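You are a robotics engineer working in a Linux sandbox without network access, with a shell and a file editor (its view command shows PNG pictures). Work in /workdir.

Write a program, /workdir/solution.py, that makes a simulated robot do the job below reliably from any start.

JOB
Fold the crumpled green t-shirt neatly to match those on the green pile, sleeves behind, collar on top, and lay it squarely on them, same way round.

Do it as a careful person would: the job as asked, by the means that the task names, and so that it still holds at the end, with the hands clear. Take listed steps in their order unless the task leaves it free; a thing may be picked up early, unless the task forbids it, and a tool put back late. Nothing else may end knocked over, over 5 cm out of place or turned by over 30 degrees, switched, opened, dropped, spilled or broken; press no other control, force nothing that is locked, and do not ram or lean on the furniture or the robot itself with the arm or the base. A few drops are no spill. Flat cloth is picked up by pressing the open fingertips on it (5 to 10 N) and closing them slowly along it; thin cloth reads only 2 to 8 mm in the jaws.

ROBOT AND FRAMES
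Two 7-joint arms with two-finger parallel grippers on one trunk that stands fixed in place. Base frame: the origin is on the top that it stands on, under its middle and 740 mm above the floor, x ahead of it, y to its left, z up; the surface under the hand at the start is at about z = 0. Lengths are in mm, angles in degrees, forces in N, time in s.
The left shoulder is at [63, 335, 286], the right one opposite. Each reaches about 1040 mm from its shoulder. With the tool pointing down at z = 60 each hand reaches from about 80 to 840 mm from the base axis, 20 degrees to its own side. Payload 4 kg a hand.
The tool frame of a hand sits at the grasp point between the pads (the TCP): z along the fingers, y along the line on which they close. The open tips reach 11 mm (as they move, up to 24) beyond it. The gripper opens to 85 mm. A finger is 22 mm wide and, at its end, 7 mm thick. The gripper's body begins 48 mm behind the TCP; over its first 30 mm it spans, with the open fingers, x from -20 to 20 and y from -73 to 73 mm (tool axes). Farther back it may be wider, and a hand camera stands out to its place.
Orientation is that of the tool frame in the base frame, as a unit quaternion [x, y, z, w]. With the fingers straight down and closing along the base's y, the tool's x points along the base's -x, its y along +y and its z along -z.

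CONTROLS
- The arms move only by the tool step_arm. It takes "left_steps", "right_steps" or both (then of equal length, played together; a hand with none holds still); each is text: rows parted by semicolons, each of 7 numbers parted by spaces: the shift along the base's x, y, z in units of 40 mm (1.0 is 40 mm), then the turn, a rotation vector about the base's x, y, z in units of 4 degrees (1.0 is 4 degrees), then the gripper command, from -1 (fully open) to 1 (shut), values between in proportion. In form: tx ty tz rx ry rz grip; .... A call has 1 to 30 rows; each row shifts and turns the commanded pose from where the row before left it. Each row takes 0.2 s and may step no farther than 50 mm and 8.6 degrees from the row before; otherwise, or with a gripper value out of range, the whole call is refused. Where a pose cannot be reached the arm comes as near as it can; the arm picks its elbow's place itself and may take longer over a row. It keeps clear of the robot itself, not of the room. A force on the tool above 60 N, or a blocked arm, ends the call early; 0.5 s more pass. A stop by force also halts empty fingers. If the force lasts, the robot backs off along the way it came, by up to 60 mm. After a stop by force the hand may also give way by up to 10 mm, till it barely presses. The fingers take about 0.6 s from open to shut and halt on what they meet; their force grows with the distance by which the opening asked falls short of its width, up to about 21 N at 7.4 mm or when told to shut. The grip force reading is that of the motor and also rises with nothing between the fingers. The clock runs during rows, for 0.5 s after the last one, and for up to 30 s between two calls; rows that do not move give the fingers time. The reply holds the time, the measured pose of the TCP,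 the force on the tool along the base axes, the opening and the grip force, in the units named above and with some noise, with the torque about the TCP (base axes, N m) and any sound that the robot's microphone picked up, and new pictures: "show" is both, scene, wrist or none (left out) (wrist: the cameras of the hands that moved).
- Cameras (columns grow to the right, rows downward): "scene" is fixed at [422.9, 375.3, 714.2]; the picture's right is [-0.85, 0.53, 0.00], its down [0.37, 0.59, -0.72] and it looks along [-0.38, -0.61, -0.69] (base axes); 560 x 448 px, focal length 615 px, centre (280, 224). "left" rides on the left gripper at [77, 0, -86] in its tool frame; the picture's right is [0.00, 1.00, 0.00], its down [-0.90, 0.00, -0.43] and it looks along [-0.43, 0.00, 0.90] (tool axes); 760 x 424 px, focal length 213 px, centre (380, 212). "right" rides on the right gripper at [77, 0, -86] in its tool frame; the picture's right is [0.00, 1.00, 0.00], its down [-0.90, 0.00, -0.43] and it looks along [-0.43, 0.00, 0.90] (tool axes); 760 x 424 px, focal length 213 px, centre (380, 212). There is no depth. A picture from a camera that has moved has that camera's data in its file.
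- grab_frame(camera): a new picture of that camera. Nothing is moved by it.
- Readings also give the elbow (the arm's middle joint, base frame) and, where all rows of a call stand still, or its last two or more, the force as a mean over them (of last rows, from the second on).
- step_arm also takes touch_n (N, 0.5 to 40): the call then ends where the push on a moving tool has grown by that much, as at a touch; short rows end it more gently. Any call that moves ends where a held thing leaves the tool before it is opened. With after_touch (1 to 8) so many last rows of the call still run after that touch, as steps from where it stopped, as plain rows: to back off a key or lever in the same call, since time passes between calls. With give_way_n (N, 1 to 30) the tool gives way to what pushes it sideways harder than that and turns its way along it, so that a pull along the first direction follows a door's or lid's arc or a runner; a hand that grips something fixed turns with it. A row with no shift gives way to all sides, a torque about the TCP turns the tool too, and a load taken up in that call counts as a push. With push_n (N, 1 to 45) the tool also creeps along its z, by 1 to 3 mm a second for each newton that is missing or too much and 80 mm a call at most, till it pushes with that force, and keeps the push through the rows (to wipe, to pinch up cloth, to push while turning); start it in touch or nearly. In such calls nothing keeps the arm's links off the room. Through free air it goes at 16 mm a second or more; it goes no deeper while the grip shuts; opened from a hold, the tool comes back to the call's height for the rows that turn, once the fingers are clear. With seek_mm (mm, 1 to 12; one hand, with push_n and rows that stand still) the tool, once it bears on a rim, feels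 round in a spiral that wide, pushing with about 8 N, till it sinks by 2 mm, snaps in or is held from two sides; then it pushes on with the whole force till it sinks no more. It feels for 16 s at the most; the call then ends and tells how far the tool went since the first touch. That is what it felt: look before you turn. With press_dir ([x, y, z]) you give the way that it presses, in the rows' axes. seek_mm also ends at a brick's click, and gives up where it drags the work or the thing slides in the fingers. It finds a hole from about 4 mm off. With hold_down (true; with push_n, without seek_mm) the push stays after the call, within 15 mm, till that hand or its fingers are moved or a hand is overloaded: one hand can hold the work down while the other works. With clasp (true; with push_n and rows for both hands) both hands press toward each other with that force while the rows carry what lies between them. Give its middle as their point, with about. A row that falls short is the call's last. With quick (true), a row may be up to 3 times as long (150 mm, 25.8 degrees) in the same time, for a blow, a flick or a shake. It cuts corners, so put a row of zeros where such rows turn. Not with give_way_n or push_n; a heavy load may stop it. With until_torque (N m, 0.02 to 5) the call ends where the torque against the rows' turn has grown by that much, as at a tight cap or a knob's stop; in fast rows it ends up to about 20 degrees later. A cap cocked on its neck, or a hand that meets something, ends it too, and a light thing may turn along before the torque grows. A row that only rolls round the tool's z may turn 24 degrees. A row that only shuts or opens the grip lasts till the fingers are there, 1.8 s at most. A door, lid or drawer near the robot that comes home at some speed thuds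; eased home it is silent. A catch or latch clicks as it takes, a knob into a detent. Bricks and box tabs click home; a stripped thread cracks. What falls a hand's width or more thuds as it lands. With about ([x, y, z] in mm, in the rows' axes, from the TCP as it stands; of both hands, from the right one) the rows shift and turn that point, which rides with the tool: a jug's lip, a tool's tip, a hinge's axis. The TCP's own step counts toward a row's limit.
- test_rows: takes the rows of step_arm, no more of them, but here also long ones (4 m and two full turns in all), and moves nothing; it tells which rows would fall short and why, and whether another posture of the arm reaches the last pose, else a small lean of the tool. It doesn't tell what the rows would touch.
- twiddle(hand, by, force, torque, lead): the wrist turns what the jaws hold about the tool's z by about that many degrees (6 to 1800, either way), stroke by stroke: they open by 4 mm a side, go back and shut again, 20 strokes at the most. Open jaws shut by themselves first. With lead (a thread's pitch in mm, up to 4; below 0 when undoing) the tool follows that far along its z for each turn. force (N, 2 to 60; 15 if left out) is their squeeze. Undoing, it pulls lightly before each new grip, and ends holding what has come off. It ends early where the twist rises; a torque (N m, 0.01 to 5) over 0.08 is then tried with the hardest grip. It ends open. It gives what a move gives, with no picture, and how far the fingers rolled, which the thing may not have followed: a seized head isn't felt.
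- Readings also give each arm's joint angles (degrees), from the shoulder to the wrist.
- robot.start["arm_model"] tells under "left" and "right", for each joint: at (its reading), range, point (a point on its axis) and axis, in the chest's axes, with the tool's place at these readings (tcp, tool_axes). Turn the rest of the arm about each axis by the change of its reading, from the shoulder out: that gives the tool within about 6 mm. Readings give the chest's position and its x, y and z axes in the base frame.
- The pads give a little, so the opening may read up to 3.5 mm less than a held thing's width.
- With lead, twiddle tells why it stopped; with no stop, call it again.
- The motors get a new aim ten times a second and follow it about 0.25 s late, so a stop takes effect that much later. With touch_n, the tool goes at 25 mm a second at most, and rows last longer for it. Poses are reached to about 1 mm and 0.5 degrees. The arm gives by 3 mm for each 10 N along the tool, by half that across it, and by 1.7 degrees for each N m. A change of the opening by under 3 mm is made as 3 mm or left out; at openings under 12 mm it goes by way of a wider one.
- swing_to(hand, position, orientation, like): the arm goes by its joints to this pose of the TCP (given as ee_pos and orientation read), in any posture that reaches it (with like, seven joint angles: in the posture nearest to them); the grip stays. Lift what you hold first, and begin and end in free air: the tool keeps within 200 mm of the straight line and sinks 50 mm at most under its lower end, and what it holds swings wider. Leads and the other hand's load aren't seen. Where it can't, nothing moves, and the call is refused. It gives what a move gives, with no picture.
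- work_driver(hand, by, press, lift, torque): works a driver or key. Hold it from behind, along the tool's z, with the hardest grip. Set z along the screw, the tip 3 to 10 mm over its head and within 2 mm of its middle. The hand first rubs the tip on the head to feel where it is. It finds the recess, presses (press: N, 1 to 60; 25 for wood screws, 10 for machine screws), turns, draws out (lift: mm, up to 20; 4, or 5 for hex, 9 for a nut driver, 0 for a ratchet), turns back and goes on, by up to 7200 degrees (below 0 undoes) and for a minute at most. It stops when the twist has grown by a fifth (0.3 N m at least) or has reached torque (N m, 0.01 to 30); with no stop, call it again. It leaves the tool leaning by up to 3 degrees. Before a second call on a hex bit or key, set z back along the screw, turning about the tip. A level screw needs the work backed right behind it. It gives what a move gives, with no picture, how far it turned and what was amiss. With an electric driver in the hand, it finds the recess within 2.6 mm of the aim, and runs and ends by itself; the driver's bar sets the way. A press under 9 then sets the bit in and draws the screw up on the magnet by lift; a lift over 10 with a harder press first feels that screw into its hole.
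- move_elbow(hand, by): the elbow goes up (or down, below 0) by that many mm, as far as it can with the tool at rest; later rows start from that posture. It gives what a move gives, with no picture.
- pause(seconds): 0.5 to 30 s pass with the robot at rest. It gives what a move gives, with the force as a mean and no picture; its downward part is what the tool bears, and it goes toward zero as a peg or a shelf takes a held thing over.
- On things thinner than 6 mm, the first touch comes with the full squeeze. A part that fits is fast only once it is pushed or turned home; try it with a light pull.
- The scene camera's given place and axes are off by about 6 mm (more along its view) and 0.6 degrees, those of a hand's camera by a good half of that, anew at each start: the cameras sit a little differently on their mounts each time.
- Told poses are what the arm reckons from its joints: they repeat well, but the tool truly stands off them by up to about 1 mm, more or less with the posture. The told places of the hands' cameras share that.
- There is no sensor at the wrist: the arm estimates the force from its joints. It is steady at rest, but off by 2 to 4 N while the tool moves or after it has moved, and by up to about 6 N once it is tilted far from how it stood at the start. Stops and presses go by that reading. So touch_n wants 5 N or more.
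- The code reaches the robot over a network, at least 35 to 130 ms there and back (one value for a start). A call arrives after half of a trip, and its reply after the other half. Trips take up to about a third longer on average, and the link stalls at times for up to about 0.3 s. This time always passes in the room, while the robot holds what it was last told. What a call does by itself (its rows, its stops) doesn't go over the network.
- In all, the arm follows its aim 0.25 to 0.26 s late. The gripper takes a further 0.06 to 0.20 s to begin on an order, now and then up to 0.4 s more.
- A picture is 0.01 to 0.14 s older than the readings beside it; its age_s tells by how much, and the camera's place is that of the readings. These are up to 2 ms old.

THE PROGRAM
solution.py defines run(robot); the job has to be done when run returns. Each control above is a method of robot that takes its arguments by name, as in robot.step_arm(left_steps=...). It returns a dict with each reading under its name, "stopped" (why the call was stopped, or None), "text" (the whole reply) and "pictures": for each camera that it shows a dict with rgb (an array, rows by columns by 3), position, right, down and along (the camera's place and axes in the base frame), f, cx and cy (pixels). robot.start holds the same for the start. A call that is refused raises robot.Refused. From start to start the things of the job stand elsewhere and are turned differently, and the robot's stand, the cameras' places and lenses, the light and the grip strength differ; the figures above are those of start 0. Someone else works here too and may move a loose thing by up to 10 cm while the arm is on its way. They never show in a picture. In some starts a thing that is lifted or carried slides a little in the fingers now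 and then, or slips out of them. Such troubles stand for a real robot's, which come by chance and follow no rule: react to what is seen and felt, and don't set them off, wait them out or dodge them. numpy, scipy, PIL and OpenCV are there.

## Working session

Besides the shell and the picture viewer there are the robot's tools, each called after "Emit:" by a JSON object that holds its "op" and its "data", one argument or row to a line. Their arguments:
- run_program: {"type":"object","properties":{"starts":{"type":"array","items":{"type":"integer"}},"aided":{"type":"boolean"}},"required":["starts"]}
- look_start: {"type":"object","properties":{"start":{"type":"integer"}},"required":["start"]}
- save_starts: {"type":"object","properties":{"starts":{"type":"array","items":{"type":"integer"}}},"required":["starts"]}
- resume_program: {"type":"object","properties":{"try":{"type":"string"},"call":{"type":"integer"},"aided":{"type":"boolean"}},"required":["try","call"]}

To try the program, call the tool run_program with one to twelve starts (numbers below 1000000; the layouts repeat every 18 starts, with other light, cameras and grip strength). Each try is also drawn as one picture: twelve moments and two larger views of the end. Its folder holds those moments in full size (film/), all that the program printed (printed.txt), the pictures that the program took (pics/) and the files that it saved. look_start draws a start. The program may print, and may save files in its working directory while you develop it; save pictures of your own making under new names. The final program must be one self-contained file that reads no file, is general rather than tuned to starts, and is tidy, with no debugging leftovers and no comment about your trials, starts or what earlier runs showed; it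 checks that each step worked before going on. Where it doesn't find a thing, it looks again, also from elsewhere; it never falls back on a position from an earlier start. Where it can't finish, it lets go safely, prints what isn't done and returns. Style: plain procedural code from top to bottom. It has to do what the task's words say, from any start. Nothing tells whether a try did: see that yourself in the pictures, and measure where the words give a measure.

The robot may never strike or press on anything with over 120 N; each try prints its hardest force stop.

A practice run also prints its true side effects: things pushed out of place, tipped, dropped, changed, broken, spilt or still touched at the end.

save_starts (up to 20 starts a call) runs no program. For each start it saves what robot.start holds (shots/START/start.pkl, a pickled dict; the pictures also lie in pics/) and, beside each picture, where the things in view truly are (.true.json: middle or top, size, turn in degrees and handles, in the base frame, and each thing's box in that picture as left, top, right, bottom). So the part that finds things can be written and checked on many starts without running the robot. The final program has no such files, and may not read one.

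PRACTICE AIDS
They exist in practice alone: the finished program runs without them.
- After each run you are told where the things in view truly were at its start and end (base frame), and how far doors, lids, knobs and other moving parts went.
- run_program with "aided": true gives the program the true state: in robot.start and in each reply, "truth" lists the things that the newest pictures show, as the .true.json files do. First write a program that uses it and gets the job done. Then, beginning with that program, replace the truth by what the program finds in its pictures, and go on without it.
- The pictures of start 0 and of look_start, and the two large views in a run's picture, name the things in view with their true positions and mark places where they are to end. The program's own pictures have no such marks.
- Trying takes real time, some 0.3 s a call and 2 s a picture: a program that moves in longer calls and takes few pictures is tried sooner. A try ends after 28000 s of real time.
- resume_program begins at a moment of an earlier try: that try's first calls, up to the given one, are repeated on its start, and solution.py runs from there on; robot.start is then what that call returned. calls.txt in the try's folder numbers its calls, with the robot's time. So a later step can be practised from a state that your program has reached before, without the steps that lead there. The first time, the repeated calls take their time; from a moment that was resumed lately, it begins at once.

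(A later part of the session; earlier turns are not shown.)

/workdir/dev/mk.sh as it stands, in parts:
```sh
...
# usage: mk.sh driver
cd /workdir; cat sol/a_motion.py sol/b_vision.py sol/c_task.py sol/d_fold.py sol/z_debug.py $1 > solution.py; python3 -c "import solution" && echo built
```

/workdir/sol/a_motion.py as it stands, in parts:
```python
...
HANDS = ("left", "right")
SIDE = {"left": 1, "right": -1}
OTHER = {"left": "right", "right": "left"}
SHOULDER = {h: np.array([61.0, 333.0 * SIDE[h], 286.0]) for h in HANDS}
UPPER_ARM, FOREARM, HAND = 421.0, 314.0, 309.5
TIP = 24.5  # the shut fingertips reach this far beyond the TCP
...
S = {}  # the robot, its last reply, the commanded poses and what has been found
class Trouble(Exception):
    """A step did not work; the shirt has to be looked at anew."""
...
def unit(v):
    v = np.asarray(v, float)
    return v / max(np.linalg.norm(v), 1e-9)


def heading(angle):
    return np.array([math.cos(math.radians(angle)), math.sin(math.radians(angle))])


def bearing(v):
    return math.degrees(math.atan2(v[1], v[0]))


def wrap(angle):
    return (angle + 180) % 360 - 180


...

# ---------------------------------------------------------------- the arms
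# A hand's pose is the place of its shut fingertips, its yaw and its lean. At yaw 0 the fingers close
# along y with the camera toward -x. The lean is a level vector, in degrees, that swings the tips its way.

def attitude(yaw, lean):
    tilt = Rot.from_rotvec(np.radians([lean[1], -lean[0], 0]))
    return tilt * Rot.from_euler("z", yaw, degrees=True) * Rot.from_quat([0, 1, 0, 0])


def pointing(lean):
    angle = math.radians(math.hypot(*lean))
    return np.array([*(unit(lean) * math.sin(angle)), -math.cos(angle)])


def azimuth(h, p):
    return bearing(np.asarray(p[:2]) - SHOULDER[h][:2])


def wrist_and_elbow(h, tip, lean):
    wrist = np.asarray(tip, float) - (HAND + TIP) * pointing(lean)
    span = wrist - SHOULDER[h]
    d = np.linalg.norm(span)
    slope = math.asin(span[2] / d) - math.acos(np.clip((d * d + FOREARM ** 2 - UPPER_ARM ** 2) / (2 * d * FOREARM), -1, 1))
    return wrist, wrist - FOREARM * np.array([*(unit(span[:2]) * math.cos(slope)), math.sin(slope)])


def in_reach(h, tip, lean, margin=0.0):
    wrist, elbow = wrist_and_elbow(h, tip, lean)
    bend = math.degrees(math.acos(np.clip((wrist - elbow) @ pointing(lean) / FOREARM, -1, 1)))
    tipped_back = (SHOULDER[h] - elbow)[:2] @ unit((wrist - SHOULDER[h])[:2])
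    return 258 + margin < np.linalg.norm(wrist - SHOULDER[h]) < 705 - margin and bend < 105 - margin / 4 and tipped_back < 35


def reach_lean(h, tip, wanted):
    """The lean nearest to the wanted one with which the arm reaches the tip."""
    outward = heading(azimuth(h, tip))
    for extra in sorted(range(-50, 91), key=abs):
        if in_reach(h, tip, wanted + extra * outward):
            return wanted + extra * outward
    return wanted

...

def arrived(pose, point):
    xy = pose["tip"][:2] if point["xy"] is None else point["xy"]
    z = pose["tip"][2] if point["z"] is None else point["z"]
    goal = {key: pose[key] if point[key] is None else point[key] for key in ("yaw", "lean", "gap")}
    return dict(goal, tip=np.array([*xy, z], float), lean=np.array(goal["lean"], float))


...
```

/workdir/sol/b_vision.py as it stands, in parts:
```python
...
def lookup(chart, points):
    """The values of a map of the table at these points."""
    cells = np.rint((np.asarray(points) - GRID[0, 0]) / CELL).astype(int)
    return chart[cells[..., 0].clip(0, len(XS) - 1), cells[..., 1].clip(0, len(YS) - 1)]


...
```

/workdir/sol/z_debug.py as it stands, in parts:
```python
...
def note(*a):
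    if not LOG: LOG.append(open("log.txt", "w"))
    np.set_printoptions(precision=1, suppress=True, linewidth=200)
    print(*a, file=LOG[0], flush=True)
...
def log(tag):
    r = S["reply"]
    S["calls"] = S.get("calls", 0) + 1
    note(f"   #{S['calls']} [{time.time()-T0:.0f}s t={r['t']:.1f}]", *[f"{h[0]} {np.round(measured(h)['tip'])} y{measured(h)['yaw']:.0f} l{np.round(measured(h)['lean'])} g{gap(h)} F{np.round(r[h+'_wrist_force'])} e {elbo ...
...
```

View /workdir/v/a.png

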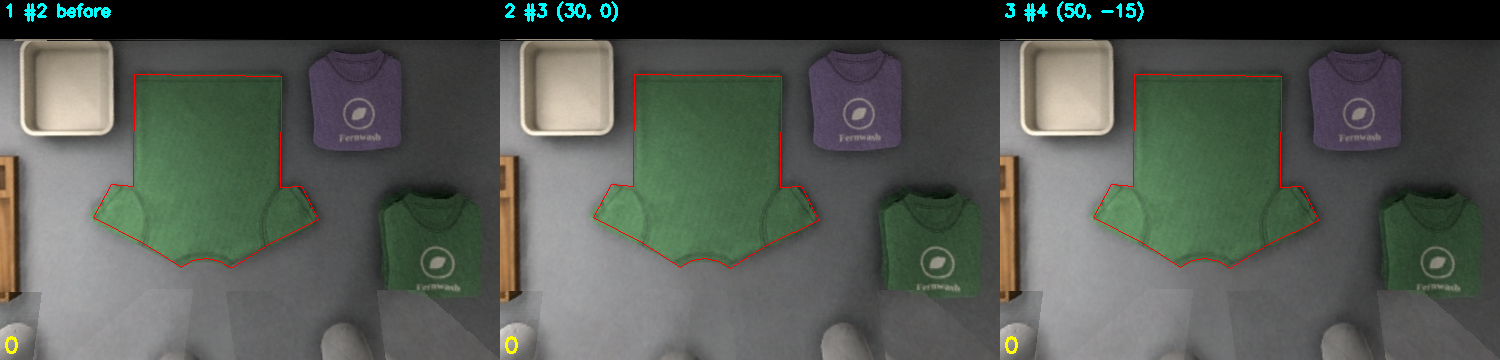

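```bash
cd /workdir; cp -r sol /workdir/dev/sol_042; grep -B3 "^CHECK the last" runs/042_start4/log.txt | grep truth; python3 - <<'E'
p='sol/a_motion.py'; s=open(p).read()
a=s.index("# ---------------------------------------------------------------- the arms")
s=s[:a]+'''# ---------------------------------------------------------------- the arms
# A hand's pose is the place of its shut fingertips, its yaw and its lean. At yaw 0 the fingers close
# along y with the camera toward -x. The lean is a level vector, in degrees, that swings the tips its way.

# Spheres (x, y, z from the fingertips, radius) that cover a hand and its camera.
HAND_SPHERES = np.array([(0, 0, -15, 16), (0, 0, -60, 36), (0, 30, -100, 30), (0, -30, -100, 30), (77, 25, -115, 25),
                         (77, -25, -115, 25)] + [(0, 0, -back, 44) for back in range(135, 340, 50)], float)


def rotation(vector):
    return cv2.Rodrigues(np.asarray(vector, float))[0]


def rotation_vector(turn):
    axis = np.array([turn[2, 1] - turn[1, 2], turn[0, 2] - turn[2, 0], turn[1, 0] - turn[0, 1]]) / 2
    return unit(axis) * math.atan2(np.linalg.norm(axis), (np.trace(turn) - 1) / 2)


def attitude(yaw, lean):
    """The tool's axes, as columns."""
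    return rotation(np.radians([lean[1], -lean[0], 0])) @ rotation([0, 0, math.radians(yaw)]) * (-1, 1, -1)


def pointing(lean):
    angle = math.hypot(*lean)
    share = math.sin(math.radians(angle)) / max(angle, 1e-9)
    return np.array([lean[0] * share, lean[1] * share, -math.cos(math.radians(angle))])


def azimuth(h, p):
    return bearing(np.asarray(p[:2]) - SHOULDER[h][:2])


def elbow_over(h, wrist):
    """The elbow in the plain posture, where it stands highest."""
    x, y, z = wrist - SHOULDER[h]
    d, level = math.hypot(x, y, z), math.hypot(x, y)
    slope = math.asin(z / d) - math.acos(max(-1, min(1, (d * d + FOREARM ** 2 - UPPER_ARM ** 2) / (2 * d * FOREARM))))
    return wrist - FOREARM * np.array([x / level * math.cos(slope), y / level * math.cos(slope), math.sin(slope)])


def in_reach(h, tip, lean, margin=0.0):
    axis = pointing(lean)
    wrist = tip - (HAND + TIP) * axis
    if not 258 + margin < math.dist(wrist, SHOULDER[h]) < 712 - margin:
        return False
    elbow = elbow_over(h, wrist)
    tipped_back = (SHOULDER[h] - elbow)[:2] @ heading(azimuth(h, wrist))
    return (wrist - elbow) @ axis / FOREARM > math.cos(math.radians(105 - margin / 4)) and tipped_back < 35


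def reach_lean(h, tip, wanted):
    """The lean nearest to the wanted one with which the arm reaches the tip; None if there is none."""
    outward = heading(azimuth(h, tip))
    for extra in sorted(range(-50, 91), key=abs):
        if in_reach(h, tip, wanted + extra * outward):
            return wanted + extra * outward
    return None


def tilt_at(h, pose):
    lean = reach_lean(h, pose["tip"], pose["lean"])
    return pose["lean"] if lean is None else lean


def level_lean(h, xy, yaw, wanted=0.0):
    """Like reach_lean at the table, but only about the closing line, which keeps both fingertips down."""
    for angle in sorted(range(-55, 56), key=lambda a: abs(a - wanted)):
        if all(in_reach(h, np.array([*xy, z]), angle * heading(yaw), 6) for z in (0, 50)):
            return angle * heading(yaw)
    return None


def spheres(h, tip, axes, wrist, elbow):
    """Spheres (x, y, z, radius) that cover an arm."""
    joints = np.array([wrist, elbow, SHOULDER[h], SHOULDER[h] * (1, 1, 0)])
    links = (joints[:3, None] + np.diff(joints, axis=0)[:, None] * np.linspace(0.15, 1, 6)[:, None]).reshape(-1, 3)
    return np.c_[np.vstack([tip + HAND_SPHERES[:, :3] @ axes.T, links]), np.r_[HAND_SPHERES[:, 3], np.full(len(links), 47)]]


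def off_walls(arm):
    """How far an arm stays from the walls and from whatever may be mounted on them."""
    return (lookup(S["walls"], arm[:, :2]) - arm[:, 3] - 12 * (arm[:, 2] > 150)).min() if "walls" in S else 100.0


def off_trunk(arm):
    """How far an arm stays from the post between the arms, and its hand from its own base."""
    return min((np.hypot(arm[:, 0], arm[:, 1]) - arm[:, 3]).min() - 30, cdist(arm[:8, :3], arm[-6:, :3]).min() - 85)


def apart(left, right):
    return (cdist(left[:, :3], right[:, :3]) - left[:, None, 3] - right[:, 3]).min()


def plain_arm(h, pose):
    """The spheres of an arm that holds this pose in the plain posture, and its own leeway there."""
    lean = reach_lean(h, pose["tip"], pose["lean"])
    if lean is None:
        return None, -100.0
    axes = attitude(pose["yaw"], lean)
    wrist = pose["tip"] - (HAND + TIP) * axes[:, 2]
    arm = spheres(h, pose["tip"], axes, wrist, elbow_over(h, wrist))
    twist = abs(pose["yaw"] - azimuth(h, pose["tip"]) - 180)
    return arm, min(off_walls(arm), off_trunk(arm), 2 * (170 - twist))


def leeway(poses):
    """How far the arms in these poses stay from each other, the walls, the trunk and the wrists' stops."""
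    (left, own_left), (right, own_right) = (plain_arm(h, poses[h]) for h in HANDS)
    return -100.0 if left is None or right is None else min(own_left, own_right, apart(left, right))


def leeway_along(poses, stations):
    """The least leeway of the arms as they go from these poses through these stations."""
    least = leeway(poses)
    for station in stations:
        poses = {h: arrived(poses[h], station[h]) if h in station else poses[h] for h in HANDS}
        least = min(least, leeway(poses))
        if least < -20:
            break
    return least


def linkage(h, joints):
    """At these joint angles: a point on each joint's axis, those axes, the TCP and the tool's axes."""
    model = S["model"][h]
    turn, shift, points, axes = np.eye(3), S["chest"], [], []
    for axis, point, angle in zip(model["axis"], model["point"], np.radians(joints - model["at"])):
        points.append(turn @ point + shift)
        axes.append(turn @ axis)
        turn = turn @ rotation(axis * angle)
        shift = points[-1] - turn @ point
    return np.array(points), np.array(axes), turn @ model["tcp"] + shift, turn @ model["tool_axes"].T


def postures(h, rows):
    """The arm's spheres after each of these rows: it follows them with the least turn of its joints."""
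    joints = np.array(S["reply"][h + "_joint angles"])
    points, axes, tcp, tool = linkage(h, joints)
    goal, wanted, arms = tcp, tool, []
    for row in rows:
        count = 1 + int(max(np.linalg.norm(row[:3]), np.linalg.norm(row[3:6]) / 2) * 1.5)
        for _ in range(count):
            goal, wanted = goal + 40 * row[:3] / count, rotation(np.radians(4 * row[3:6] / count)) @ wanted
            jacobian = np.c_[np.cross(axes, tcp - points) / 300, axes].T
            miss = np.r_[(goal - tcp) / 300, rotation_vector(wanted @ tool.T)]
            step = np.degrees(jacobian.T @ np.linalg.solve(jacobian @ jacobian.T + 1e-4 * np.eye(6), miss))
            joints = np.clip(joints + step, *S["model"][h]["range"].T)
            points, axes, tcp, tool = linkage(h, joints)
        arms.append(spheres(h, tcp + TIP * tool[:, 2], tool, points[5], points[3]))
    S["predicted"] = dict(S.get("predicted", {}), **{h: joints})
    return arms


def clears_walls(rows):
    """Whether the arms, elbows and all, keep off the walls through these rows, or at least come no nearer."""
    for h, part in rows.items():
        room = [off_walls(arm) for arm in postures(h, [np.zeros(7), *part])]
        if min(room) < min(3, room[0] - 3):
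            note("   WALL", h, round(room[0]), round(min(room)), int(np.argmin(room)), len(room))
            return False
    return True


def gap(h):
    return S["reply"][h + "_finger_gap"]


def measured(h):
    reply = S["reply"]
    axes = Rot.from_quat(reply[h + "_orientation"]).as_matrix()
    lean = unit(axes[:2, 2]) * math.degrees(math.acos(np.clip(-axes[2, 2], -1, 1)))
    tip = np.array(reply[h + "_ee_pos"]) + TIP * axes[:, 2]
    yaw = bearing((attitude(0, lean).T @ axes[:, 0]) * [1, -1, 1])
    joints = reply[h + "_joint angles"]
    guess = azimuth(h, tip) + 180 - SIDE[h] * joints[6]
    return {"tip": tip, "yaw": guess + wrap(yaw - guess), "lean": lean, "tilt": lean}


def to(xy=None, z=None, yaw=None, lean=None, gap=None, speed=45.0, rows=1):
    """A waypoint; what is left out stays as it is. The speed is in mm a row."""
    return {"xy": xy, "z": z, "yaw": yaw, "lean": lean, "gap": gap, "speed": speed, "rows": rows}


def at(pose):
    return to(pose["tip"][:2], pose["tip"][2], pose["yaw"], pose["lean"], pose["gap"])


def arrived(pose, point):
    xy = pose["tip"][:2] if point["xy"] is None else point["xy"]
    z = pose["tip"][2] if point["z"] is None else point["z"]
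    goal = {key: pose[key] if point[key] is None else point[key] for key in ("yaw", "lean", "gap")}
    return dict(goal, tip=np.array([*xy, z], float), lean=np.array(goal["lean"], float))


def leg(h, start, goal, count):
    """The rows that take a hand from one pose to the next, and the pose reached."""
    rows, last = [], start
    off = start["tilt"] - tilt_at(h, start)
    for t in np.arange(1, count + 1) / count:
        pose = {key: start[key] + (goal[key] - start[key]) * t for key in ("tip", "yaw", "lean", "gap")}
        pose["tilt"] = tilt_at(h, pose) + off * (1 - t)
        shift = pose["tip"] - last["tip"] - TIP * (pointing(pose["tilt"]) - pointing(last["tilt"]))
        turn = rotation_vector(attitude(pose["yaw"], pose["tilt"]) @ attitude(last["yaw"], last["tilt"]).T)
        rows.append(np.array([*(shift / 40), *(np.degrees(turn) / 4), np.clip(1 - pose["gap"] / 42.5, -1, 1)]))
        last = pose
    return rows, last


def rows_for(stations):
    """The rows that take the hands through these stations in step, and the poses at their end."""
    poses = {h: S["pose"][h] for h in HANDS if any(h in station for station in stations)}
    rows = {h: [] for h in poses}
    for station in stations:
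        goals = {h: arrived(poses[h], station.get(h, to())) for h in poses}
        count = max(max(point["rows"], math.ceil(np.linalg.norm(goals[h]["tip"] - poses[h]["tip"]) / point["speed"]))
                    for h, point in station.items())
        for _ in range(8):
            legs = {h: leg(h, poses[h], goals[h], count) for h in poses}
            worst = max(max(np.linalg.norm(r[:3]) / 1.24, np.linalg.norm(r[3:6]) / 2.12) for part, _ in legs.values() for r in part)
            if worst <= 1:
                break
            count = math.ceil(count * min(worst, 2))
        for h in poses:
            rows[h] += legs[h][0]
            poses[h] = legs[h][1]
    return rows, poses


def as_steps(rows):
    return {h + "_steps": "; ".join(" ".join(f"{x:.5f}" for x in row) for row in part) for h, part in rows.items()}


def play(stations, show=None, **options):
    """Moves the hands through these stations, each a waypoint by hand; tells whether they got to the end."""
    rows, poses = rows_for(stations)
    if not clears_walls(rows):
        raise Trouble("an arm would have come too near a wall")
    total = max(len(part) for part in rows.values())
    for first in range(0, total, 30):
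        if show and first + 30 >= total:
            options["show"] = show
        S["reply"] = S["robot"].step_arm(**as_steps({h: part[first:first + 30] for h, part in rows.items()}), **options)
        log("call")
        if S["reply"]["stopped"] or "out of reach" in S["reply"]["text"]:
            if "touch_n" not in options: note("SHORT", {h: np.round(poses[h]["tip"]) for h in poses}, extra())
            for h in poses:
                S["pose"][h] = dict(measured(h), gap=S["pose"][h]["gap"])
            return False
    for h in poses:
        off = np.linalg.norm(linkage(h, S["predicted"][h])[0][3] - linkage(h, np.array(S["reply"][h + "_joint angles"]))[0][3])
        if off > 25: note("ELBOW OFF", h, round(off), S["predicted"][h], S["reply"][h + "_joint angles"])
    S["pose"].update(poses)
    return True


def move(stations, show=None):
    if not play(stations, show):
        raise Trouble(S["reply"]["stopped"] or "a pose was out of reach")


def untwist(h):
    """Swings an arm whose joints have drifted back into its plain posture; the hand must be in free air."""
    reply, pose = S["reply"], S["pose"][h]
    joints = reply[h + "_joint angles"]
    if abs(joints[2]) > 20 or abs(joints[4]) > 20 or joints[5] < 0:
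        toward = azimuth(h, pose["tip"])
        plain = [-SIDE[h] * toward, 15, 0, joints[3], 0, abs(joints[5]), SIDE[h] * wrap(toward + 180 - pose["yaw"])]
        try:
            S["reply"] = S["robot"].swing_to(hand=h, position=reply[h + "_ee_pos"], orientation=reply[h + "_orientation"], like=plain)
        except S["robot"].Refused as e:
            note("REFUSED", e)
            return
        log("swing")
        S["pose"][h] = dict(measured(h), gap=pose["gap"])


def passable(stations):
    """Whether the arms can follow these stations from where they are, by their model and by the robot's own test."""
    if not clears_walls(rows_for(stations)[0]):
        return False
    rows = {}
    for h in HANDS:
        rows[h], pose = [], S["pose"][h]
        for station in stations[:30]:
            part, pose = leg(h, pose, arrived(pose, station.get(h, to())), max(1, 30 // len(stations)))
            rows[h] += part
    try:
        text = S["robot"].test_rows(**as_steps(rows))["text"]
    except S["robot"].Refused as e:
        note("REFUSED", e)
        return True
    if "fall short" in text: note("   test_rows", len(stations), text[:160].replace("\\n", " "))
    return "fall short" not in text


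def swing(start, goal):
    """Stations between two poses of both hands, which wheel round each other instead of passing close."""
    ends = []
    for poses in (start, goal):
        left, right = poses["left"]["tip"][:2], poses["right"]["tip"][:2]
        ends.append(np.array([*((left + right) / 2), np.linalg.norm(left - right) / 2, 90 + wrap(bearing(left - right) - 90)]))
    count = 3 + int(abs(ends[1][3] - ends[0][3]) // 25)
    stations = []
    for t in np.arange(1, count + 1) / count:
        x, y, half, angle = ends[0] + (ends[1] - ends[0]) * t
        mix = {h: {key: start[h][key] + (goal[h][key] - start[h][key]) * t for key in ("tip", "yaw", "lean")} for h in HANDS}
        stations.append({h: to((x, y) + SIDE[h] * half * heading(angle), mix[h]["tip"][2], mix[h]["yaw"], mix[h]["lean"]) for h in HANDS})
    return stations


def way_to(goal, straight=True):
    """Stations through the air to these poses, by way of each hand's own side if the straight way is tight."""
    def ways():
        if straight:
            yield swing(S["pose"], goal)
        for y in (150, 260):
            via = {h: arrived(S["pose"][h], to((400, S["middle"] + y * SIDE[h]), 260, 180, (0, 0))) for h in HANDS}
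            for half in (via, dict(S["pose"], left=via["left"]), dict(S["pose"], right=via["right"])):
                yield swing(S["pose"], half) + (swing(half, via) if half is not via else []) + swing(via, goal)

    wanted, tried = min(25, leeway(S["pose"]) - 3, leeway(goal) - 3), []
    for way in ways():
        tried.append((leeway_along(S["pose"], way) - 500 * (not clears_walls(rows_for(way)[0])), way))
        if tried[-1][0] >= wanted:
            break
    return max(tried, key=lambda item: item[0])[1]


def travel(poses, show=None):
    """Takes both hands through the air to these poses."""
    for attempt in range(3):
        stations = way_to(poses, attempt == 0)
        for h in HANDS:
            stations[-1][h]["gap"] = poses[h]["gap"]
        if play(stations, show):
            return
        if S["reply"]["stopped"]:
            break
    raise Trouble("the arms could not get where they had to")


def upright(xy, z, yaw=180.0):
    """The pose of an open hand that points straight down."""
    return {"tip": np.array([*xy, z], float), "yaw": yaw, "lean": np.zeros(2), "gap": 85.0}


def aside(poses, stations=()):
    """Adds a pose for the idle hand, if there is one, that keeps it out of the other's way."""
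    if len(poses) == 2:
        return poses
    h = OTHER[next(iter(poses))]
    options = []
    for angle, radius in itertools.product(range(0, 91, 15), (280, 380)):
        idle = upright(SHOULDER[h][:2] + radius * heading(SIDE[h] * angle), 300, 180.0 + SIDE[h] * angle)
        both = dict(poses, **{h: idle})
        options.append((min(leeway_along(both, stations), 60) - 0.03 * np.linalg.norm(idle["tip"] - S["pose"][h]["tip"]), both))
    return max(options, key=lambda option: option[0])[1]
'''
a=s.index("def at(pose)"); b=s.index("def arrived")
s=s[:a]+s[b:]
open(p,'w').write(s)
E
grep -n "play(\|move(\|together\|travel(\|attitude\|wrist_and_elbow" sol/c_task.py sol/d_fold.py sol/z_debug.py | cut -c1-150
```

```text
   truth [[254, -184, 7], [247, -274, 20], [334, -191, 14], [311, -220, 12]] neck [243.0, -227.0, 2.0] open 0.29 top 44.0
sol/c_task.py:8:    travel({k: to(p["tip"][:2], p["tip"][2], p["yaw"], p["lean"], p["gap"]) for k, p in poses.items()}, show="wrist")
sol/c_task.py:16:    move({h: [to(centre + (10, -45))]}, show="wrist")
sol/c_task.py:45:    move({h: [to(z=LOOK_HEIGHT, yaw=180, gap=85)] for h in HANDS}, show="wrist")
sol/c_task.py:69:        travel({h: to(centre + shift + (0, 150 * SIDE[h]), LOOK_HEIGHT, 180, (0, 0), 85) for h in HANDS}, show="wrist")
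sol/c_task.py:130:    x, y, z = attitude(pose["yaw"], pose["lean"]).as_matrix()[2]
sol/c_task.py:142:    travel(points)
sol/c_task.py:145:        move({h: [to(ends[h] - (width / 2 - 2) * inward[h], floor + 32, gap=width)] for h in hands})
sol/c_task.py:147:        while pressing and not play({h: [to(z=touch_height(poses[h], width) - 1 - more / 4, speed=6)] for h in pressing}, touch_n=14
sol/c_task.py:150:        play({h: [to(ends[h], S["pose"][h]["tip"][2] + rise[h], poses[h]["yaw"] + 2, gap=0, rows=5), to(yaw=poses[h]["yaw"], rows=3)
sol/c_task.py:165:    move(together(stations))
sol/c_task.py:180:    if not play(together(stations[-4:])):
sol/c_task.py:181:        play({h: [to(gap=30, rows=3), to(z=point["z"])] for h, point in stations[-1].items()})
sol/c_task.py:280:        play(together(apart(widths[0], 5)), touch_n=5)
sol/d_fold.py:114:    """Takes the folded shirt by shoulders and hem together, and lays it on the pile."""
sol/d_fold.py:153:    play({h: [to(gap=max(30, S["pose"][h]["gap"]), rows=4), to(z=max(S["pose"][h]["tip"][2], 180))] for h in free})
sol/d_fold.py:159:        move({h: [to(z=max(S["pose"][h]["tip"][2], 300))]})
sol/d_fold.py:160:        travel({k: to(p["tip"][:2], p["tip"][2], p["yaw"], p["lean"], p["gap"]) for k, p in poses.items()})
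sol/d_fold.py:210:        play({h: [to(gap=85, rows=4)] for h in HANDS})
sol/z_debug.py:50:    travel({"left": to((459, yc + 88), 340, 180, (0, 0), 85), "right": to((438, yc - 450), 280, 180, (0, 0), 85)}, show="wrist")
sol/z_debug.py:59:    move({h: [to(c[:2] + (160, 0), 150, 180, (-25, 0))]}, show="both")
sol/z_debug.py:61:    p = measured(h); wrist, elbow = wrist_and_elbow(h, p["tip"], p["lean"])
```

```bash
cd /workdir; ls; ls dev sol runs | head -120; wc -l sol/*; cat dev/mk.sh
```

```text
cache
dev
pics
runs
shots
sol
solution.py
start0
v
dev:
base.py
e1.py
e10.py
e11.py
e12.py
e13.py
e14.py
e15.py
e16.py
e2.py
e3.py
e4.py
e5.py
e6.py
e7.py
e8.py
e9.py
end.py
f1.py
f2.py
f3.py
f4.py
f5.py
f6.py
f7.py
f8.py
g1.py
h1.py
ik0.py
last.py
mk.sh
raw.py
show.py
snaps.py
sol_042
t1.py
t2.py
t3.py
t4.py
t5.py
t6.py
viz.py

runs:
002_start1
003_start0
004_start0
004_start15
004_start17
005_start0
005_start1
005_start2
005_start3
005_start4
005_start6
006_start2
007_start2
008_start2
009_start2
010_start2
011_start2
012_start2
013_start2
014_start2
015_start2
016_start2
017_start2
018_start2
019_start2
020_start2
021_start0
021_start12
021_start13
021_start14
021_start16
021_start3
021_start4
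021_start7
021_start9
022_start2
023_start2
024_start0
024_start12
024_start14
024_start4
025_start12
026_start2
027_start0
027_start12
027_start14
027_start4
028_start0
029_start0
030_start0
031_start0
032_start0
033_start0
034_start0
035_start0
036_start0
037_start0
038_start0
039_start0
040_start0
041_start0
042_start1
042_start12
042_start3
042_start4
043_start0

sol:
a_motion.py
b_vision.py
c_task.py
d_fold.py
z_debug.py
  415 sol/a_motion.py
  316 sol/b_vision.py
  432 sol/c_task.py
  211 sol/d_fold.py
   75 sol/z_debug.py
 1449 total
#!/bin/bash
# usage: mk.sh driver
cd /workdir; cat sol/a_motion.py sol/b_vision.py sol/c_task.py sol/d_fold.py sol/z_debug.py $1 > solution.py; python3 -c "import solution" && echo built
```

```bash
cd /workdir; cat -n sol/a_motion.py
```

```text
     1	"""Fold the crumpled green t-shirt and lay it on the green pile.
     2	
     3	The shirt is hung from its far ends until its sleeves show, spread face down with the collar toward
     4	the robot, folded in at both sides and then in half, and turned over onto the pile by the fold.
     5	Lengths are in mm and angles in degrees, in the base frame.
     6	"""
     7	import itertools
     8	import math
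     9	
    10	import cv2
    11	import numpy as np
    12	from scipy import ndimage as ndi
    13	from scipy.optimize import minimize
    14	from scipy.spatial.distance import cdist
    15	from scipy.spatial.transform import Rotation as Rot
    16	
    17	HANDS = ("left", "right")
    18	SIDE = {"left": 1, "right": -1}
    19	OTHER = {"left": "right", "right": "left"}
    20	SHOULDER = {h: np.array([61.0, 333.0 * SIDE[h], 286.0]) for h in HANDS}
    21	UPPER_ARM, FOREARM, HAND = 421.0, 314.0, 309.5
    22	TIP = 24.5  # the shut fingertips reach this far beyond the TCP
    23	HOLDING = 0.7  # least opening that shows cloth in the jaws
    24	LOOK_HEIGHT = 400.0
    25	
    26	S = {}  # the robot, its last reply, the commanded poses and what has been found
    27	
    28	
    29	class Trouble(Exception):
    30	    """A step did not work; the shirt has to be looked at anew."""
    31	
    32	
    33	# ---------------------------------------------------------------- geometry
    34	
    35	def unit(v):
    36	    v = np.asarray(v, float)
    37	    return v / max(np.linalg.norm(v), 1e-9)
    38	
    39	
    40	def heading(angle):
    41	    return np.array([math.cos(math.radians(angle)), math.sin(math.radians(angle))])
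    42	
    43	
    44	def bearing(v):
    45	    return math.degrees(math.atan2(v[1], v[0]))
    46	
    47	
    48	def wrap(angle):
    49	    return (angle + 180) % 360 - 180
    50	
    51	
    52	def placed(pose, points):
    53	    """Points of a frame with the pose (x, y, angle), in the base frame."""
    54	    return np.asarray(pose[:2]) + np.asarray(points, float) @ np.array([heading(pose[2]), heading(pose[2] + 90)])
    55	
    56	
    57	def local(pose, points):
    58	    """Points of the base frame, in the frame with this pose."""
    59	    return (np.asarray(points, float) - pose[:2]) @ np.array([heading(pose[2]), heading(pose[2] + 90)]).T
    60	
    61	
    62	# ---------------------------------------------------------------- the arms
    63	# A hand's pose is the place of its shut fingertips, its yaw and its lean. At yaw 0 the fingers close
    64	# along y with the camera toward -x. The lean is a level vector, in degrees, that swings the tips its way.
    65	
    66	# Spheres (x, y, z from the fingertips, radius) that cover a hand and its camera.
    67	HAND_SPHERES = np.array([(0, 0, -15, 16), (0, 0, -60, 36), (0, 30, -100, 30), (0, -30, -100, 30), (77, 25, -115, 25),
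    68	                         (77, -25, -115, 25)] + [(0, 0, -back, 44) for back in range(135, 340, 50)], float)
    69	
    70	
    71	def rotation(vector):
    72	    return cv2.Rodrigues(np.asarray(vector, float))[0]
    73	
    74	
    75	def rotation_vector(turn):
    76	    axis = np.array([turn[2, 1] - turn[1, 2], turn[0, 2] - turn[2, 0], turn[1, 0] - turn[0, 1]]) / 2
    77	    return unit(axis) * math.atan2(np.linalg.norm(axis), (np.trace(turn) - 1) / 2)
    78	
    79	
    80	def attitude(yaw, lean):
    81	    """The tool's axes, as columns."""
    82	    return rotation(np.radians([lean[1], -lean[0], 0])) @ rotation([0, 0, math.radians(yaw)]) * (-1, 1, -1)
    83	
    84	
    85	def pointing(lean):
    86	    angle = math.hypot(*lean)
    87	    share = math.sin(math.radians(angle)) / max(angle, 1e-9)
    88	    return np.array([lean[0] * share, lean[1] * share, -math.cos(math.radians(angle))])
    89	
    90	
    91	def azimuth(h, p):
    92	    return bearing(np.asarray(p[:2]) - SHOULDER[h][:2])
    93	
    94	
    95	def elbow_over(h, wrist):
    96	    """The elbow in the plain posture, where it stands highest."""
    97	    x, y, z = wrist - SHOULDER[h]
    98	    d, level = math.hypot(x, y, z), math.hypot(x, y)
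    99	    slope = math.asin(z / d) - math.acos(max(-1, min(1, (d * d + FOREARM ** 2 - UPPER_ARM ** 2) / (2 * d * FOREARM))))
   100	    return wrist - FOREARM * np.array([x / level * math.cos(slope), y / level * math.cos(slope), math.sin(slope)])
   101	
   102	
   103	def in_reach(h, tip, lean, margin=0.0):
   104	    axis = pointing(lean)
   105	    wrist = tip - (HAND + TIP) * axis
   106	    if not 258 + margin < math.dist(wrist, SHOULDER[h]) < 712 - margin:
   107	        return False
   108	    elbow = elbow_over(h, wrist)
   109	    tipped_back = (SHOULDER[h] - elbow)[:2] @ heading(azimuth(h, wrist))
   110	    return (wrist - elbow) @ axis / FOREARM > math.cos(math.radians(105 - margin / 4)) and tipped_back < 35
   111	
   112	
   113	def reach_lean(h, tip, wanted):
   114	    """The lean nearest to the wanted one with which the arm reaches the tip; None if there is none."""
   115	    outward = heading(azimuth(h, tip))
   116	    for extra in sorted(range(-50, 91), key=abs):
   117	        if in_reach(h, tip, wanted + extra * outward):
   118	            return wanted + extra * outward
   119	    return None
   120	
   121	
   122	def tilt_at(h, pose):
   123	    lean = reach_lean(h, pose["tip"], pose["lean"])
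   124	    return pose["lean"] if lean is None else lean
   125	
   126	
   127	def level_lean(h, xy, yaw, wanted=0.0):
   128	    """Like reach_lean at the table, but only about the closing line, which keeps both fingertips down."""
   129	    for angle in sorted(range(-55, 56), key=lambda a: abs(a - wanted)):
   130	        if all(in_reach(h, np.array([*xy, z]), angle * heading(yaw), 6) for z in (0, 50)):
   131	            return angle * heading(yaw)
   132	    return None
   133	
   134	
   135	def spheres(h, tip, axes, wrist, elbow):
   136	    """Spheres (x, y, z, radius) that cover an arm."""
   137	    joints = np.array([wrist, elbow, SHOULDER[h], SHOULDER[h] * (1, 1, 0)])
   138	    links = (joints[:3, None] + np.diff(joints, axis=0)[:, None] * np.linspace(0.15, 1, 6)[:, None]).reshape(-1, 3)
   139	    return np.c_[np.vstack([tip + HAND_SPHERES[:, :3] @ axes.T, links]), np.r_[HAND_SPHERES[:, 3], np.full(len(links), 47)]]
   140	
   141	
   142	def off_walls(arm):
   143	    """How far an arm stays from the walls and from whatever may be mounted on them."""
   144	    return (lookup(S["walls"], arm[:, :2]) - arm[:, 3] - 12 * (arm[:, 2] > 150)).min() if "walls" in S else 100.0
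   145	
   146	
   147	def off_trunk(arm):
   148	    """How far an arm stays from the post between the arms, and its hand from its own base."""
   149	    return min((np.hypot(arm[:, 0], arm[:, 1]) - arm[:, 3]).min() - 30, cdist(arm[:8, :3], arm[-6:, :3]).min() - 85)
   150	
   151	
   152	def apart(left, right):
   153	    return (cdist(left[:, :3], right[:, :3]) - left[:, None, 3] - right[:, 3]).min()
   154	
   155	
   156	def plain_arm(h, pose):
   157	    """The spheres of an arm that holds this pose in the plain posture, and its own leeway there."""
   158	    lean = reach_lean(h, pose["tip"], pose["lean"])
   159	    if lean is None:
   160	        return None, -100.0
   161	    axes = attitude(pose["yaw"], lean)
   162	    wrist = pose["tip"] - (HAND + TIP) * axes[:, 2]
   163	    arm = spheres(h, pose["tip"], axes, wrist, elbow_over(h, wrist))
   164	    twist = abs(pose["yaw"] - azimuth(h, pose["tip"]) - 180)
   165	    return arm, min(off_walls(arm), off_trunk(arm), 2 * (170 - twist))
   166	
   167	
   168	def leeway(poses):
   169	    """How far the arms in these poses stay from each other, the walls, the trunk and the wrists' stops."""
   170	    (left, own_left), (right, own_right) = (plain_arm(h, poses[h]) for h in HANDS)
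   171	    return -100.0 if left is None or right is None else min(own_left, own_right, apart(left, right))
   172	
   173	
   174	def leeway_along(poses, stations):
   175	    """The least leeway of the arms as they go from these poses through these stations."""
   176	    least = leeway(poses)
   177	    for station in stations:
   178	        poses = {h: arrived(poses[h], station[h]) if h in station else poses[h] for h in HANDS}
   179	        least = min(least, leeway(poses))
   180	        if least < -20:
   181	            break
   182	    return least
   183	
   184	
   185	def linkage(h, joints):
   186	    """At these joint angles: a point on each joint's axis, those axes, the TCP and the tool's axes."""
   187	    model = S["model"][h]
   188	    turn, shift, points, axes = np.eye(3), S["chest"], [], []
   189	    for axis, point, angle in zip(model["axis"], model["point"], np.radians(joints - model["at"])):
   190	        points.append(turn @ point + shift)
   191	        axes.append(turn @ axis)
   192	        turn = turn @ rotation(axis * angle)
   193	        shift = points[-1] - turn @ point
   194	    return np.array(points), np.array(axes), turn @ model["tcp"] + shift, turn @ model["tool_axes"].T
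   195	
   196	
   197	def postures(h, rows):
   198	    """The arm's spheres after each of these rows: it follows them with the least turn of its joints."""
   199	    joints = np.array(S["reply"][h + "_joint angles"])
   200	    points, axes, tcp, tool = linkage(h, joints)
   201	    goal, wanted, arms = tcp, tool, []
   202	    for row in rows:
   203	        count = 1 + int(max(np.linalg.norm(row[:3]), np.linalg.norm(row[3:6]) / 2) * 1.5)
   204	        for _ in range(count):
   205	            goal, wanted = goal + 40 * row[:3] / count, rotation(np.radians(4 * row[3:6] / count)) @ wanted
   206	            jacobian = np.c_[np.cross(axes, tcp - points) / 300, axes].T
   207	            miss = np.r_[(goal - tcp) / 300, rotation_vector(wanted @ tool.T)]
   208	            step = np.degrees(jacobian.T @ np.linalg.solve(jacobian @ jacobian.T + 1e-4 * np.eye(6), miss))
   209	            joints = np.clip(joints + step, *S["model"][h]["range"].T)
   210	            points, axes, tcp, tool = linkage(h, joints)
   211	        arms.append(spheres(h, tcp + TIP * tool[:, 2], tool, points[5], points[3]))
   212	    S["predicted"] = dict(S.get("predicted", {}), **{h: joints})
   213	    return arms
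   214	
   215	
   216	def clears_walls(rows):
   217	    """Whether the arms, elbows and all, keep off the walls through these rows, or at least come no nearer."""
   218	    for h, part in rows.items():
   219	        room = [off_walls(arm) for arm in postures(h, [np.zeros(7), *part])]
   220	        if min(room) < min(3, room[0] - 3):
   221	            note("   WALL", h, round(room[0]), round(min(room)), int(np.argmin(room)), len(room))
   222	            return False
   223	    return True
   224	
   225	
   226	def gap(h):
   227	    return S["reply"][h + "_finger_gap"]
   228	
   229	
   230	def measured(h):
   231	    reply = S["reply"]
   232	    axes = Rot.from_quat(reply[h + "_orientation"]).as_matrix()
   233	    lean = unit(axes[:2, 2]) * math.degrees(math.acos(np.clip(-axes[2, 2], -1, 1)))
   234	    tip = np.array(reply[h + "_ee_pos"]) + TIP * axes[:, 2]
   235	    yaw = bearing((attitude(0, lean).T @ axes[:, 0]) * [1, -1, 1])
   236	    joints = reply[h + "_joint angles"]
   237	    guess = azimuth(h, tip) + 180 - SIDE[h] * joints[6]
   238	    return {"tip": tip, "yaw": guess + wrap(yaw - guess), "lean": lean, "tilt": lean}
   239	
   240	
   241	def to(xy=None, z=None, yaw=None, lean=None, gap=None, speed=45.0, rows=1):
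   242	    """A waypoint; what is left out stays as it is. The speed is in mm a row."""
   243	    return {"xy": xy, "z": z, "yaw": yaw, "lean": lean, "gap": gap, "speed": speed, "rows": rows}
   244	
   245	
   246	def arrived(pose, point):
   247	    xy = pose["tip"][:2] if point["xy"] is None else point["xy"]
   248	    z = pose["tip"][2] if point["z"] is None else point["z"]
   249	    goal = {key: pose[key] if point[key] is None else point[key] for key in ("yaw", "lean", "gap")}
   250	    return dict(goal, tip=np.array([*xy, z], float), lean=np.array(goal["lean"], float))
   251	
   252	
   253	def leg(h, start, goal, count):
   254	    """The rows that take a hand from one pose to the next, and the pose reached."""
   255	    rows, last = [], start
   256	    off = start["tilt"] - tilt_at(h, start)
   257	    for t in np.arange(1, count + 1) / count:
   258	        pose = {key: start[key] + (goal[key] - start[key]) * t for key in ("tip", "yaw", "lean", "gap")}
   259	        pose["tilt"] = tilt_at(h, pose) + off * (1 - t)
   260	        shift = pose["tip"] - last["tip"] - TIP * (pointing(pose["tilt"]) - pointing(last["tilt"]))
   261	        turn = rotation_vector(attitude(pose["yaw"], pose["tilt"]) @ attitude(last["yaw"], last["tilt"]).T)
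   262	        rows.append(np.array([*(shift / 40), *(np.degrees(turn) / 4), np.clip(1 - pose["gap"] / 42.5, -1, 1)]))
   263	        last = pose
   264	    return rows, last
   265	
   266	
   267	def rows_for(stations):
   268	    """The rows that take the hands through these stations in step, and the poses at their end."""
   269	    poses = {h: S["pose"][h] for h in HANDS if any(h in station for station in stations)}
   270	    rows = {h: [] for h in poses}
   271	    for station in stations:
   272	        goals = {h: arrived(poses[h], station.get(h, to())) for h in poses}
   273	        count = max(max(point["rows"], math.ceil(np.linalg.norm(goals[h]["tip"] - poses[h]["tip"]) / point["speed"]))
   274	                    for h, point in station.items())
   275	        for _ in range(8):
   276	            legs = {h: leg(h, poses[h], goals[h], count) for h in poses}
   277	            worst = max(max(np.linalg.norm(r[:3]) / 1.24, np.linalg.norm(r[3:6]) / 2.12) for part, _ in legs.values() for r in part)
   278	            if worst <= 1:
   279	                break
   280	            count = math.ceil(count * min(worst, 2))
   281	        for h in poses:
   282	            rows[h] += legs[h][0]
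   283	            poses[h] = legs[h][1]
   284	    return rows, poses
   285	
   286	
   287	def as_steps(rows):
   288	    return {h + "_steps": "; ".join(" ".join(f"{x:.5f}" for x in row) for row in part) for h, part in rows.items()}
   289	
   290	
   291	def play(stations, show=None, **options):
   292	    """Moves the hands through these stations, each a waypoint by hand; tells whether they got to the end."""
   293	    rows, poses = rows_for(stations)
   294	    if not clears_walls(rows):
   295	        raise Trouble("an arm would have come too near a wall")
   296	    total = max(len(part) for part in rows.values())
   297	    for first in range(0, total, 30):
   298	        if show and first + 30 >= total:
   299	            options["show"] = show
   300	        S["reply"] = S["robot"].step_arm(**as_steps({h: part[first:first + 30] for h, part in rows.items()}), **options)
   301	        log("call")
   302	        if S["reply"]["stopped"] or "out of reach" in S["reply"]["text"]:
   303	            if "touch_n" not in options: note("SHORT", {h: np.round(poses[h]["tip"]) for h in poses}, extra())
   304	            for h in poses:
   305	                S["pose"][h] = dict(measured(h), gap=S["pose"][h]["gap"])
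   306	            return False
   307	    for h in poses:
   308	        off = np.linalg.norm(linkage(h, S["predicted"][h])[0][3] - linkage(h, np.array(S["reply"][h + "_joint angles"]))[0][3])
   309	        if off > 25: note("ELBOW OFF", h, round(off), S["predicted"][h], S["reply"][h + "_joint angles"])
   310	    S["pose"].update(poses)
   311	    return True
   312	
   313	
   314	def move(stations, show=None):
   315	    if not play(stations, show):
   316	        raise Trouble(S["reply"]["stopped"] or "a pose was out of reach")
   317	
   318	
   319	def untwist(h):
   320	    """Swings an arm whose joints have drifted back into its plain posture; the hand must be in free air."""
   321	    reply, pose = S["reply"], S["pose"][h]
   322	    joints = reply[h + "_joint angles"]
   323	    if abs(joints[2]) > 20 or abs(joints[4]) > 20 or joints[5] < 0:
   324	        toward = azimuth(h, pose["tip"])
   325	        plain = [-SIDE[h] * toward, 15, 0, joints[3], 0, abs(joints[5]), SIDE[h] * wrap(toward + 180 - pose["yaw"])]
   326	        try:
   327	            S["reply"] = S["robot"].swing_to(hand=h, position=reply[h + "_ee_pos"], orientation=reply[h + "_orientation"], like=plain)
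   328	        except S["robot"].Refused as e:
   329	            note("REFUSED", e)
   330	            return
   331	        log("swing")
   332	        S["pose"][h] = dict(measured(h), gap=pose["gap"])
   333	
   334	
   335	def passable(stations):
   336	    """Whether the arms can follow these stations from where they are, by their model and by the robot's own test."""
   337	    if not clears_walls(rows_for(stations)[0]):
   338	        return False
   339	    rows = {}
   340	    for h in HANDS:
   341	        rows[h], pose = [], S["pose"][h]
   342	        for station in stations[:30]:
   343	            part, pose = leg(h, pose, arrived(pose, station.get(h, to())), max(1, 30 // len(stations)))
   344	            rows[h] += part
   345	    try:
   346	        text = S["robot"].test_rows(**as_steps(rows))["text"]
   347	    except S["robot"].Refused as e:
   348	        note("REFUSED", e)
   349	        return True
   350	    if "fall short" in text: note("   test_rows", len(stations), text[:160].replace("\n", " "))
   351	    return "fall short" not in text
   352	
   353	
   354	def swing(start, goal):
   355	    """Stations between two poses of both hands, which wheel round each other instead of passing close."""
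   356	    ends = []
   357	    for poses in (start, goal):
   358	        left, right = poses["left"]["tip"][:2], poses["right"]["tip"][:2]
   359	        ends.append(np.array([*((left + right) / 2), np.linalg.norm(left - right) / 2, 90 + wrap(bearing(left - right) - 90)]))
   360	    count = 3 + int(abs(ends[1][3] - ends[0][3]) // 25)
   361	    stations = []
   362	    for t in np.arange(1, count + 1) / count:
   363	        x, y, half, angle = ends[0] + (ends[1] - ends[0]) * t
   364	        mix = {h: {key: start[h][key] + (goal[h][key] - start[h][key]) * t for key in ("tip", "yaw", "lean")} for h in HANDS}
   365	        stations.append({h: to((x, y) + SIDE[h] * half * heading(angle), mix[h]["tip"][2], mix[h]["yaw"], mix[h]["lean"]) for h in HANDS})
   366	    return stations
   367	
   368	
   369	def way_to(goal, straight=True):
   370	    """Stations through the air to these poses, by way of each hand's own side if the straight way is tight."""
   371	    def ways():
   372	        if straight:
   373	            yield swing(S["pose"], goal)
   374	        for y in (150, 260):
   375	            via = {h: arrived(S["pose"][h], to((400, S["middle"] + y * SIDE[h]), 260, 180, (0, 0))) for h in HANDS}
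   376	            for half in (via, dict(S["pose"], left=via["left"]), dict(S["pose"], right=via["right"])):
   377	                yield swing(S["pose"], half) + (swing(half, via) if half is not via else []) + swing(via, goal)
   378	
   379	    wanted, tried = min(25, leeway(S["pose"]) - 3, leeway(goal) - 3), []
   380	    for way in ways():
   381	        tried.append((leeway_along(S["pose"], way) - 500 * (not clears_walls(rows_for(way)[0])), way))
   382	        if tried[-1][0] >= wanted:
   383	            break
   384	    return max(tried, key=lambda item: item[0])[1]
   385	
   386	
   387	def travel(poses, show=None):
   388	    """Takes both hands through the air to these poses."""
   389	    for attempt in range(3):
   390	        stations = way_to(poses, attempt == 0)
   391	        for h in HANDS:
   392	            stations[-1][h]["gap"] = poses[h]["gap"]
   393	        if play(stations, show):
   394	            return
   395	        if S["reply"]["stopped"]:
   396	            break
   397	    raise Trouble("the arms could not get where they had to")
   398	
   399	
   400	def upright(xy, z, yaw=180.0):
   401	    """The pose of an open hand that points straight down."""
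   402	    return {"tip": np.array([*xy, z], float), "yaw": yaw, "lean": np.zeros(2), "gap": 85.0}
   403	
   404	
   405	def aside(poses, stations=()):
   406	    """Adds a pose for the idle hand, if there is one, that keeps it out of the other's way."""
   407	    if len(poses) == 2:
   408	        return poses
   409	    h = OTHER[next(iter(poses))]
   410	    options = []
   411	    for angle, radius in itertools.product(range(0, 91, 15), (280, 380)):
   412	        idle = upright(SHOULDER[h][:2] + radius * heading(SIDE[h] * angle), 300, 180.0 + SIDE[h] * angle)
   413	        both = dict(poses, **{h: idle})
   414	        options.append((min(leeway_along(both, stations), 60) - 0.03 * np.linalg.norm(idle["tip"] - S["pose"][h]["tip"]), both))
   415	    return max(options, key=lambda option: option[0])[1]
```

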